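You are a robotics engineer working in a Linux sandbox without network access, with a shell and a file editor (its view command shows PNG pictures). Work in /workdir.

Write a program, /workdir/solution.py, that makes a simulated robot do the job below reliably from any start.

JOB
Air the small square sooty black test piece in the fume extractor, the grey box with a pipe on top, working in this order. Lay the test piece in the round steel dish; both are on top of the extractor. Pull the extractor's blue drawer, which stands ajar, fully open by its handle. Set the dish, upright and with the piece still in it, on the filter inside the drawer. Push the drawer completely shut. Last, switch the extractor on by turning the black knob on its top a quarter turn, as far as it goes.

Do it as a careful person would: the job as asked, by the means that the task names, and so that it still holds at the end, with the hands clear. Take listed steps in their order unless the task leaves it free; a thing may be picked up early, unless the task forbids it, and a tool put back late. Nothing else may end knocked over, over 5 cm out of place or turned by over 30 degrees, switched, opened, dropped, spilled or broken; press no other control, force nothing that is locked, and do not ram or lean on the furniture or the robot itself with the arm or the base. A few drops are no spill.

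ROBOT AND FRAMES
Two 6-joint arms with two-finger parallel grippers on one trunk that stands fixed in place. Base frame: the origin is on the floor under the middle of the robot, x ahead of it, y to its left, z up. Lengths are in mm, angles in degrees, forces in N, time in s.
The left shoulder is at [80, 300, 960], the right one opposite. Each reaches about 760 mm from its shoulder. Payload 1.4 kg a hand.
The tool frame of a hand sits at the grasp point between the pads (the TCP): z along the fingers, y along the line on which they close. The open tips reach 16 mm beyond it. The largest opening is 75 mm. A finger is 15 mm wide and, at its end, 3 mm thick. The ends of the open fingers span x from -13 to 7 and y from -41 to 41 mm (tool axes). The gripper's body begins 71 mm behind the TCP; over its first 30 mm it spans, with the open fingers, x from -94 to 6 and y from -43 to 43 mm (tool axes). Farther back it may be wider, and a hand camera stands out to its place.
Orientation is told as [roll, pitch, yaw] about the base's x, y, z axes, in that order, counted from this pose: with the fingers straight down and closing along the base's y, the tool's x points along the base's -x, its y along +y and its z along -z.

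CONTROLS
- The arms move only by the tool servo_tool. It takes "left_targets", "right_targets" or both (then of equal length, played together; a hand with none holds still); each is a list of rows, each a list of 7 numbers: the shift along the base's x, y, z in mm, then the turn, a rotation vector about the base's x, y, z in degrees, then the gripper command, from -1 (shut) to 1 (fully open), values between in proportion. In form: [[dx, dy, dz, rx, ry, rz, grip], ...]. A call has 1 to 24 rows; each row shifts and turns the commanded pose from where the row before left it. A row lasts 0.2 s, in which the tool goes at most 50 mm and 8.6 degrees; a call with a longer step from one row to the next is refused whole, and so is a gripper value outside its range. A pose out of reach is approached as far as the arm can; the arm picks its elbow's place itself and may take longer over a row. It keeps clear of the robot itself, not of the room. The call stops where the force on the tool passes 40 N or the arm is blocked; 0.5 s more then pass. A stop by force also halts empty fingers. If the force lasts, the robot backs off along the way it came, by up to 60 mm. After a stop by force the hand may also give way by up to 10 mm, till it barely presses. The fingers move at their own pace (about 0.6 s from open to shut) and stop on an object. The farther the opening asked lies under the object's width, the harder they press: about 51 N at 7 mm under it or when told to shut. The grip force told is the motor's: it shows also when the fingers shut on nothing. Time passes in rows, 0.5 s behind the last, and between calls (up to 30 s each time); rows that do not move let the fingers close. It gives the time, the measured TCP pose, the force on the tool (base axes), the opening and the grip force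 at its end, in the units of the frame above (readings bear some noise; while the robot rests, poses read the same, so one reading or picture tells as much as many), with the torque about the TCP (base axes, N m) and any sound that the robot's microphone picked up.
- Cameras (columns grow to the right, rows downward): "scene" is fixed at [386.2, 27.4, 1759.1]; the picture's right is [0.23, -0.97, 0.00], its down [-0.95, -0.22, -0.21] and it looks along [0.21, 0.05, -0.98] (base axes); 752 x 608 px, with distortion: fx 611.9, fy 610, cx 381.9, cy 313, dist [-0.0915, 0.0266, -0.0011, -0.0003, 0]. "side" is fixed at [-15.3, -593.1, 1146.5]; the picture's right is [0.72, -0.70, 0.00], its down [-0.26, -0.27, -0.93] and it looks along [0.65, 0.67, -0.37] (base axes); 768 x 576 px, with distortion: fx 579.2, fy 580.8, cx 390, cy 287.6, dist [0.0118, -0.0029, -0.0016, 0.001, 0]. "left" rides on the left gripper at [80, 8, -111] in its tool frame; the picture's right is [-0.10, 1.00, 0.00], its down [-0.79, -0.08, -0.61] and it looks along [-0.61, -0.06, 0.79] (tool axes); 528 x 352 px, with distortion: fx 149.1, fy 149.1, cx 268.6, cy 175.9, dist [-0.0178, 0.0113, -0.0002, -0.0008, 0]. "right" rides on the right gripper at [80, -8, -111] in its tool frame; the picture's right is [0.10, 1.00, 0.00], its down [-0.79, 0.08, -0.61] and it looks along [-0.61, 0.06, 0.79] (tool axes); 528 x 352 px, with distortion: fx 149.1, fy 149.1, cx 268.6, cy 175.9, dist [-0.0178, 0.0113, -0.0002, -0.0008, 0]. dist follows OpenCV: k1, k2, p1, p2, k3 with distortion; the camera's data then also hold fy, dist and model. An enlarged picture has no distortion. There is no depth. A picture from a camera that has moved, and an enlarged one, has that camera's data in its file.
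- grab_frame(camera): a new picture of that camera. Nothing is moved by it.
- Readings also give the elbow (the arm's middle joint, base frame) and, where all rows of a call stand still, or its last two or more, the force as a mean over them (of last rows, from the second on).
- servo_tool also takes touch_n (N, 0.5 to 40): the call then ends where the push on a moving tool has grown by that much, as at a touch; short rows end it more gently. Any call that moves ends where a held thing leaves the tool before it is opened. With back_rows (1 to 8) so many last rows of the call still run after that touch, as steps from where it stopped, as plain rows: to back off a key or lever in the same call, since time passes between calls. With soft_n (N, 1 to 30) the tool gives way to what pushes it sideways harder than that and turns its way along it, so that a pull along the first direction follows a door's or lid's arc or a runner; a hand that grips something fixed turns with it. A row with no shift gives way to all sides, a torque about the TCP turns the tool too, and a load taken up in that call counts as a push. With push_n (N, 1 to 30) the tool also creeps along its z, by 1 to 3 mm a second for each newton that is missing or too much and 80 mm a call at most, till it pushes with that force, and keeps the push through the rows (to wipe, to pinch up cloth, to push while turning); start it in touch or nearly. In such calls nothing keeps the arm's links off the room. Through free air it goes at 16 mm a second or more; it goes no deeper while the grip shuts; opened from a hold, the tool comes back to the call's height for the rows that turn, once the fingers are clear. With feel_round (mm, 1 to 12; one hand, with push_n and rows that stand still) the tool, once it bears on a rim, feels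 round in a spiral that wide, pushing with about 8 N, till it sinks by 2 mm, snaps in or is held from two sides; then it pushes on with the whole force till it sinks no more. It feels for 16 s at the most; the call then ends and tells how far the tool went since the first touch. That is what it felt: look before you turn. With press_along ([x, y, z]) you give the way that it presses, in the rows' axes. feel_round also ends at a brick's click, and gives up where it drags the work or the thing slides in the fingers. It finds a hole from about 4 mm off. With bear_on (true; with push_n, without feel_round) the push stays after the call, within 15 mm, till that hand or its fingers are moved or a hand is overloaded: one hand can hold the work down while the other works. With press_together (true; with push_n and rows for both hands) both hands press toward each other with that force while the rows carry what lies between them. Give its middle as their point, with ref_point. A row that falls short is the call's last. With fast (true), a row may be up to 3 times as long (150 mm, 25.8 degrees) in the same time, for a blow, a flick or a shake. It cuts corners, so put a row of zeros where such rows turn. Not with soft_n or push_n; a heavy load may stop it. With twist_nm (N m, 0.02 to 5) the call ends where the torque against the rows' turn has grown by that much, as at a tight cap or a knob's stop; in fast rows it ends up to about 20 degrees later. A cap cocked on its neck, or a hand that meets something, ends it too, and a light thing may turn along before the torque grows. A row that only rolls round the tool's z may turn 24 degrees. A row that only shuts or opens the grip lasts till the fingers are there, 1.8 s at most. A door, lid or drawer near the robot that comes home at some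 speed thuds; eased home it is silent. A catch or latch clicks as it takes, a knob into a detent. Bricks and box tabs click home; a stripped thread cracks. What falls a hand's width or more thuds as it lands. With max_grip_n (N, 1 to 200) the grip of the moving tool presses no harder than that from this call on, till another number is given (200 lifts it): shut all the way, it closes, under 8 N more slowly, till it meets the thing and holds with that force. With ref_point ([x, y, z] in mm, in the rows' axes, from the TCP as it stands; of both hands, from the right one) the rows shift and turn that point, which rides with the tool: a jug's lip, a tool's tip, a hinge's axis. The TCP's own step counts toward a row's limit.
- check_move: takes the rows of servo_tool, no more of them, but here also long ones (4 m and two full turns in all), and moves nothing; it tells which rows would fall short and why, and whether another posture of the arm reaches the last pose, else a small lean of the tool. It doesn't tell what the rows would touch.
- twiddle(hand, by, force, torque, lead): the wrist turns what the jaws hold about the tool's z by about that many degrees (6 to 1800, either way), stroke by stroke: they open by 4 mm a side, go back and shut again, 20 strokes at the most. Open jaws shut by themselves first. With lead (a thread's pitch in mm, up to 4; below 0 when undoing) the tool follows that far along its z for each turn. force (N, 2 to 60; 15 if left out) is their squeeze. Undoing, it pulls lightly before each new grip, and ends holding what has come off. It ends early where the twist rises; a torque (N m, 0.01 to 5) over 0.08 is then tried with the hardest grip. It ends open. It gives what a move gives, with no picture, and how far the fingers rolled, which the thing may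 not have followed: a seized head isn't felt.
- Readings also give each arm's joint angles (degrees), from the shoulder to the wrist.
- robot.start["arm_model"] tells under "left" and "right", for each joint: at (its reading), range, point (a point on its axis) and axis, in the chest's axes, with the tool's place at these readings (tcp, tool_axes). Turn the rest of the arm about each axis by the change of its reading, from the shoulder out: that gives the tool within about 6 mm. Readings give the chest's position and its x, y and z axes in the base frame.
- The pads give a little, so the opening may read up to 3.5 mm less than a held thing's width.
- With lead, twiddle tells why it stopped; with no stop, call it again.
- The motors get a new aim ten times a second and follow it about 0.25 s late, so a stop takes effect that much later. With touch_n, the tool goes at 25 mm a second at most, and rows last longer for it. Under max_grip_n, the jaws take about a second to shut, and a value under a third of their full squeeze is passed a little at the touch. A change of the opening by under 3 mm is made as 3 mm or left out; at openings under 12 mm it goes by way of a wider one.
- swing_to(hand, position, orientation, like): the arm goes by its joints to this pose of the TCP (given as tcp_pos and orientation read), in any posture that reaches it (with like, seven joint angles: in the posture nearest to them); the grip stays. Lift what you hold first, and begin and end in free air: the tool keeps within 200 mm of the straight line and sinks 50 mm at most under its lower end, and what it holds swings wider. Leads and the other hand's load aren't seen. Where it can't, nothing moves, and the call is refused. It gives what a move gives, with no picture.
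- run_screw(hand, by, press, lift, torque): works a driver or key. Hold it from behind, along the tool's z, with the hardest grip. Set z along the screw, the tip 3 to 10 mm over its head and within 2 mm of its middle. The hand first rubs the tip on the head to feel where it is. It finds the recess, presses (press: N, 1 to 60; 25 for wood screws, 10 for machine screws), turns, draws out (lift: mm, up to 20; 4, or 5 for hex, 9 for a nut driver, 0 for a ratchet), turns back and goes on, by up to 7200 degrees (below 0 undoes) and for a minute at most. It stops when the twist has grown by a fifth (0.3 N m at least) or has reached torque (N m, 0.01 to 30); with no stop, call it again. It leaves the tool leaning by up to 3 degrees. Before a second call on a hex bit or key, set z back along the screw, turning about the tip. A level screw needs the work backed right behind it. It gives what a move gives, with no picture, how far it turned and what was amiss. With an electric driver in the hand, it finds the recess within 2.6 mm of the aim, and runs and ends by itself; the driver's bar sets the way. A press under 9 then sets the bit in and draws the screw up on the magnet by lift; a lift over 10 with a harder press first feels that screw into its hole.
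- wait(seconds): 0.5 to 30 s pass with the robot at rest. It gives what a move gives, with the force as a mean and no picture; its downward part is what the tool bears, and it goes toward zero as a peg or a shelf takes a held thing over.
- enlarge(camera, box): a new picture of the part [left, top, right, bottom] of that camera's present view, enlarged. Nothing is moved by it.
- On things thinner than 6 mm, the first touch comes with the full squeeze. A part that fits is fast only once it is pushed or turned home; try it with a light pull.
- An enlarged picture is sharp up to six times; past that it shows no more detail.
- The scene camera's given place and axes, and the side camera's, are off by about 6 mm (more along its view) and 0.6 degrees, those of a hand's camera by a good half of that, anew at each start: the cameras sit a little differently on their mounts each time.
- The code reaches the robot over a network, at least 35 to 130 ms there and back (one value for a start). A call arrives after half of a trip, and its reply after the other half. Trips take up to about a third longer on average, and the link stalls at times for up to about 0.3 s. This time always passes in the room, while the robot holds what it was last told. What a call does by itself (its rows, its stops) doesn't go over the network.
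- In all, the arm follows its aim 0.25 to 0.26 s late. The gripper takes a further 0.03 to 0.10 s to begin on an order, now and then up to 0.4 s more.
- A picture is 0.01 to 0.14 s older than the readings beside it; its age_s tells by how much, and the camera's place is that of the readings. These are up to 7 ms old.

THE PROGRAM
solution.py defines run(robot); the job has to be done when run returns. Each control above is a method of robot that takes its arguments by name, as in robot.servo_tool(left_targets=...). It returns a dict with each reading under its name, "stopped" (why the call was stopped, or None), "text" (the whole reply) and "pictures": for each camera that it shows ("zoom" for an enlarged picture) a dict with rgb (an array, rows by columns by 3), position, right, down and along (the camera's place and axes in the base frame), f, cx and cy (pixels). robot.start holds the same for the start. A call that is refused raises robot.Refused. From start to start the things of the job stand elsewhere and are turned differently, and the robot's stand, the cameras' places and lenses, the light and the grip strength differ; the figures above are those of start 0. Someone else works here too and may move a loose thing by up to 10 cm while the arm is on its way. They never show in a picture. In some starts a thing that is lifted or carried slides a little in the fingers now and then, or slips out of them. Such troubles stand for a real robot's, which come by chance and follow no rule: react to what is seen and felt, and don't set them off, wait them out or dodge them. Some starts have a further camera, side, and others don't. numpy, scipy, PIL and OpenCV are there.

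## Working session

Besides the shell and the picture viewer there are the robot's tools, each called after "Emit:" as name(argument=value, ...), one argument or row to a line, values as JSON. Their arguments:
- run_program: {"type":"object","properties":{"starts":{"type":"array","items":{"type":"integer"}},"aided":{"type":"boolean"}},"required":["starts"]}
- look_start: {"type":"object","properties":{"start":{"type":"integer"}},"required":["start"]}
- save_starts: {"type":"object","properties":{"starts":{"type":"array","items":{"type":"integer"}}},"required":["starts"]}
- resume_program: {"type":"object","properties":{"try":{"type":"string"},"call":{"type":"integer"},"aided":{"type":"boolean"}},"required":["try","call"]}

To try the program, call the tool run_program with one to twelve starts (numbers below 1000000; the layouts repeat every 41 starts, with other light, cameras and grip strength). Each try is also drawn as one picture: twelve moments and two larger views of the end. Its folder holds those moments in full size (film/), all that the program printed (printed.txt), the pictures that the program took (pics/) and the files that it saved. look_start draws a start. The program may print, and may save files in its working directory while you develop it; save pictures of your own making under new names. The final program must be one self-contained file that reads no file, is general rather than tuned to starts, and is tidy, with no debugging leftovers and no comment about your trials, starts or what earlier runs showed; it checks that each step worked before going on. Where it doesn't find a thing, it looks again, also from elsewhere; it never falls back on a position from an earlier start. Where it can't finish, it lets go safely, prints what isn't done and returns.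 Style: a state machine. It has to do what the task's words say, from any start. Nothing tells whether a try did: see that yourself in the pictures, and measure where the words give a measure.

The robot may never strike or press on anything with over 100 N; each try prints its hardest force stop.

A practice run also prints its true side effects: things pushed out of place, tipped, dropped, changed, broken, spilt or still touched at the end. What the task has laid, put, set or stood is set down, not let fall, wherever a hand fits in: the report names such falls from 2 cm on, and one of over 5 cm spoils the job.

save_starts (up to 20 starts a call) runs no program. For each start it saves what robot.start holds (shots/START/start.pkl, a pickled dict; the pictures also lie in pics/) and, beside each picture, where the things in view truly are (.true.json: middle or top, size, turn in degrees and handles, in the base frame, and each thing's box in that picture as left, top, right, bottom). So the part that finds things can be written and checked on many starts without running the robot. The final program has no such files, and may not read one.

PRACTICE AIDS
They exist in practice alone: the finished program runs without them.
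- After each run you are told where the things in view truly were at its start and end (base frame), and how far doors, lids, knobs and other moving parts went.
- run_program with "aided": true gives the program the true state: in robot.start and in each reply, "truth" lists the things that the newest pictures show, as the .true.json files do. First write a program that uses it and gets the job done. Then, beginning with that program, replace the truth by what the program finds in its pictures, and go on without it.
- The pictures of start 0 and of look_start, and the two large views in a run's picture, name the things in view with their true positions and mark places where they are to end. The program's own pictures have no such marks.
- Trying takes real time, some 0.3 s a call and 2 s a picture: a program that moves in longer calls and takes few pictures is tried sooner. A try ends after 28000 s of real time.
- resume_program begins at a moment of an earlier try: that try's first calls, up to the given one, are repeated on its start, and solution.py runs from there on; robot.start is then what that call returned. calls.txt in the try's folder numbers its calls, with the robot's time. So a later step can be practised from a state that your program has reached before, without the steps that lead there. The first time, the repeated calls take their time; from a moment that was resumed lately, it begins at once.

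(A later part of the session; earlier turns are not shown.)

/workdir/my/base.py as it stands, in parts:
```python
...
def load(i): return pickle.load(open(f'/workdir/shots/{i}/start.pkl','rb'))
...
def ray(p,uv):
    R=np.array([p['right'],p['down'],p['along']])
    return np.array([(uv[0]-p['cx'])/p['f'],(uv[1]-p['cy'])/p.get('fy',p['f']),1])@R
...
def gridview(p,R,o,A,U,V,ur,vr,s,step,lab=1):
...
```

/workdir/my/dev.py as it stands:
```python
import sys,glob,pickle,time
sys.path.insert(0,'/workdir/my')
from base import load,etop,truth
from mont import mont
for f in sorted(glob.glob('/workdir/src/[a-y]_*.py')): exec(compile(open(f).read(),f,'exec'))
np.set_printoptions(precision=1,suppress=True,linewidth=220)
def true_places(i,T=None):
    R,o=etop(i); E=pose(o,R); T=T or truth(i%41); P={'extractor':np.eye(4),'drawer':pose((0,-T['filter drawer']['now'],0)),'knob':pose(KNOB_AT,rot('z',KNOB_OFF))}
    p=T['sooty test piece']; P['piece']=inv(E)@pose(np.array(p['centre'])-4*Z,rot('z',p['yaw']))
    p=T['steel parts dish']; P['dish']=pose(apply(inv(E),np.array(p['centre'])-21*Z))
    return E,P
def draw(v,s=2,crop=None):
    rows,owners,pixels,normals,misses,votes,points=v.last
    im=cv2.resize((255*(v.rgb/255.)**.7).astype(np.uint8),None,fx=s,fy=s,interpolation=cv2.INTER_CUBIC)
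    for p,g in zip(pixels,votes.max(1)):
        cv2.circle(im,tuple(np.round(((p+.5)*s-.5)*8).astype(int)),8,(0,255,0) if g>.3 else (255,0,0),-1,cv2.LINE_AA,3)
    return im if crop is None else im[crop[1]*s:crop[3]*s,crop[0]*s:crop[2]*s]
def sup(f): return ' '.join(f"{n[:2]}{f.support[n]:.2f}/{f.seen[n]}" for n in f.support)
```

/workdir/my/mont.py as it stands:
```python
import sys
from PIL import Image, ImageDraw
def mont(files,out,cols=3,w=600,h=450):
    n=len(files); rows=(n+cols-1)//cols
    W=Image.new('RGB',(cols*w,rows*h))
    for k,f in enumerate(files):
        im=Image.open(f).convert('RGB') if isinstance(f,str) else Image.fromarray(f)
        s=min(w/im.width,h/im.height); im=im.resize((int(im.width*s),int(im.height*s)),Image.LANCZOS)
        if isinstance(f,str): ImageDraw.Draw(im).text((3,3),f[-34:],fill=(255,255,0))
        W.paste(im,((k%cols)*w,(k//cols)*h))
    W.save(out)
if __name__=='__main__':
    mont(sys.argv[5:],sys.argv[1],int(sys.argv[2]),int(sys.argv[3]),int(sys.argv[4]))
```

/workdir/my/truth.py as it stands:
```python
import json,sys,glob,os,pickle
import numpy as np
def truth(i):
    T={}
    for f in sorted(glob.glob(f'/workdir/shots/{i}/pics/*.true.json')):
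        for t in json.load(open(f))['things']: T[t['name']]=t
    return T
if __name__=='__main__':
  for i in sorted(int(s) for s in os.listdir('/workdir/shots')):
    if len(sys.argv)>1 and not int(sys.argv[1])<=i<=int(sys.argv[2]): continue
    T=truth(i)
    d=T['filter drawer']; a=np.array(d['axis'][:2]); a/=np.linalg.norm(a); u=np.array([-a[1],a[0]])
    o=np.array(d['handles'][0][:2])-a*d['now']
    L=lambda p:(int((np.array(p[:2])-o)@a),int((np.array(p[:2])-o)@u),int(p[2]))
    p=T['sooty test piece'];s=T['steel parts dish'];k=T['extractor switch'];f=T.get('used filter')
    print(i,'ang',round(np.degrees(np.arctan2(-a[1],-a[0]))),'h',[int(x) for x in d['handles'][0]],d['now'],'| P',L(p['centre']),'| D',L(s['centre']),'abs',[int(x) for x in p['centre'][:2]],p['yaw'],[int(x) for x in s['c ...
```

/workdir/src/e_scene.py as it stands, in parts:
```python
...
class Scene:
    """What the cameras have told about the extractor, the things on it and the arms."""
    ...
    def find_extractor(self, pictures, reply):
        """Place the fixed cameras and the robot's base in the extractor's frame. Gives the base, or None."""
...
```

View /workdir/runs/008_start0/film.png

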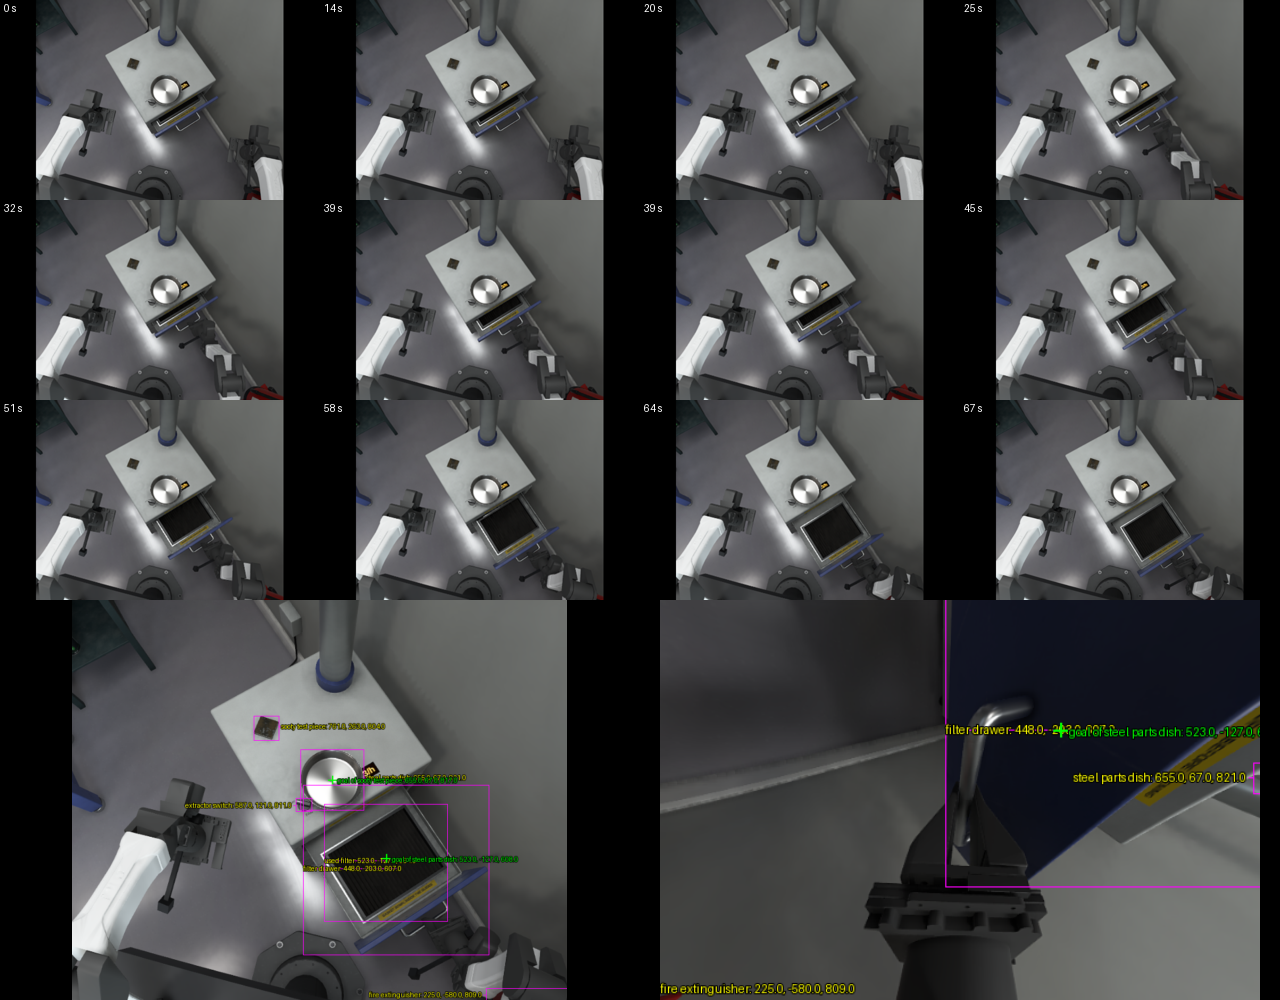

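```bash
cd /workdir && cat > solution.py <<'E'
import pickle
def run(robot):
    Z={}
    for c in ('scene','side'):
        Z[c]=robot.grab_frame(camera=c)['pictures'][c]
    Z['z1']=robot.enlarge(camera='scene',box=[350,250,650,550])['pictures']['zoom']
    Z['z2']=robot.enlarge(camera='side',box=[230,250,630,575])['pictures']['zoom']
    Z['left']=robot.grab_frame(camera='left')['pictures']['left']
    pickle.dump(Z,open('z.pkl','wb'))
E
```

```text
(no output)
```

Emit:
resume_program(
  try="008_start0",
  call=31,
)

```text
start 0: the program ran to its end; ended at 68 s after 5 calls; force stops 1, the hardest at 44 N; side effects: filter drawer is still touched; picture: runs/009_start0/film.png
truly, at the start (base frame, mm): sooty test piece middle [761.0, 263.0, 804.0], turned -6.0 degrees; steel parts dish middle [655.0, 67.0, 821.0], turned -40.0 degrees; filter drawer middle [617.0, -33.0, 607.0], slid to 60.0 (shut 0.0, open 300.0); used filter middle [693.0, 42.0, 584.0], turned -45.0 degrees; extractor switch middle [587.0, 121.0, 811.0], turned to 0.0 degrees (shut 0.0, open 90.0); fire extinguisher middle [225.0, -580.0, 809.0], turned -135.0 degrees
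truly, at the end (base frame, mm): sooty test piece middle [761.0, 263.0, 804.0], turned -6.0 degrees; steel parts dish middle [655.0, 67.0, 821.0], turned -40.0 degrees; filter drawer middle [448.0, -203.0, 607.0], slid to 300.0 (shut 0.0, open 300.0); used filter middle [523.0, -127.0, 584.0], turned -45.0 degrees; extractor switch middle [587.0, 121.0, 811.0], turned to 0.0 degrees (shut 0.0, open 90.0); fire extinguisher middle [225.0, -580.0, 809.0], turned -135.0 degrees
truly, parts that move: filter drawer slides from 0 (shut) to 300 (open) mm: 60 at the start, 60 to 300 on the way, 300 at the end; extractor switch turns from 0 (shut) to 90 (open) degrees: 0 at the start, 0 to 0 on the way, 0 at the end
```

```bash
cd /workdir && cat > my/t6.py <<'E'
from dev import *
from base import gridview
Zs=pickle.load(open('/workdir/runs/009_start0/z.pkl','rb'))
s=load(0); sc=Scene(None); base=sc.find_extractor({k:s['pictures'][k] for k in('scene','side')},s)
pickle.dump(sc.cameras,open('/tmp/cams0.pkl','wb'))
mont([(255*(Zs[k]['rgb']/255.)**.6).astype(np.uint8) for k in('z1','z2')],'/tmp/a.png',2,800,760)
E
cd my && python3 t6.py
```

```text
(no output)
```

View /tmp/a.png

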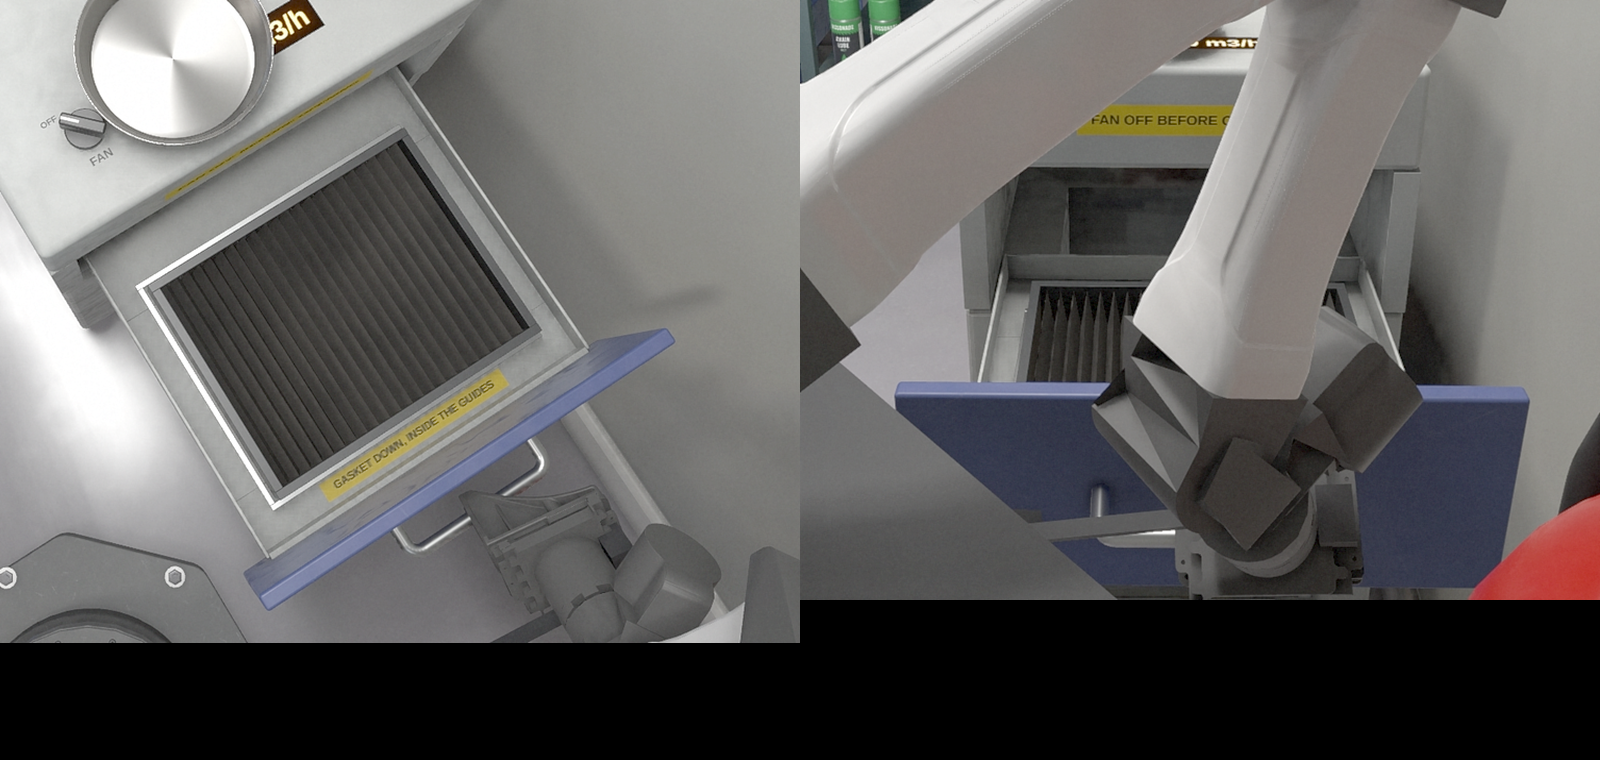

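```bash
cd /workdir/my && cat > t6.py <<'E'
from dev import *
from base import gridview
Zs=pickle.load(open('/workdir/runs/009_start0/z.pkl','rb')); cams=pickle.load(open('/tmp/cams0.pkl','rb'))
def pic(z,c):
    p=dict(z); p['position']=c[:3,3]; p['right'],p['down'],p['along']=c[:3,:3].T; return p
p1=pic(Zs['z1'],cams['scene']); p2=pic(Zs['z2'],cams['side'])
from base import ray
def hit(p,uv,axis,val,scale):
    d=ray(p,np.array(uv)*scale); return p['position']+d*(val-p['position'][axis])/d[axis]
s1=p1['rgb'].shape[1]/800; s2=p2['rgb'].shape[1]/800
print(p1['rgb'].shape,p2['rgb'].shape,cams['scene'][:3,3],cams['side'][:3,3])
print('tray front corners',hit(p1,(270,557),1,-510,s1),hit(p1,(587,349),1,-510,s1))
for z in(-190,-200,-210): print(z,hit(p2,(204,255),2,z,s2),hit(p2,(560,257),2,z,s2),hit(p1,(270,557),2,z,s1),hit(p1,(587,349),2,z,s1))
im=gridview(p1,np.eye(3),np.zeros(3),(0,0,-191),X,Y,(-220,220),(-540,-190),2.5,20)
cv2.imwrite('/tmp/a.png',im[...,::-1])
E
python3 t6.py
```

```text
(605, 752, 3) (576, 768, 3) [-209.1 -344.5  960.9] [  -51.9 -1070.3   347.2]
tray front corners [-172.7 -510.  -216.4] [ 172.  -510.  -212.5]
-190 [-168.9 -209.8 -190. ] [ 162.8 -209.2 -190. ] [-173.5 -506.3 -190. ] [ 164.7 -506.8 -190. ]
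-200 [-171.  -193.7 -200. ] [ 166.8 -193.2 -200. ] [-173.2 -507.7 -200. ] [ 167.9 -508.2 -200. ]
-210 [-173.2 -177.7 -210. ] [ 170.8 -177.1 -210. ] [-172.9 -509.1 -210. ] [ 171.2 -509.6 -210. ]
```

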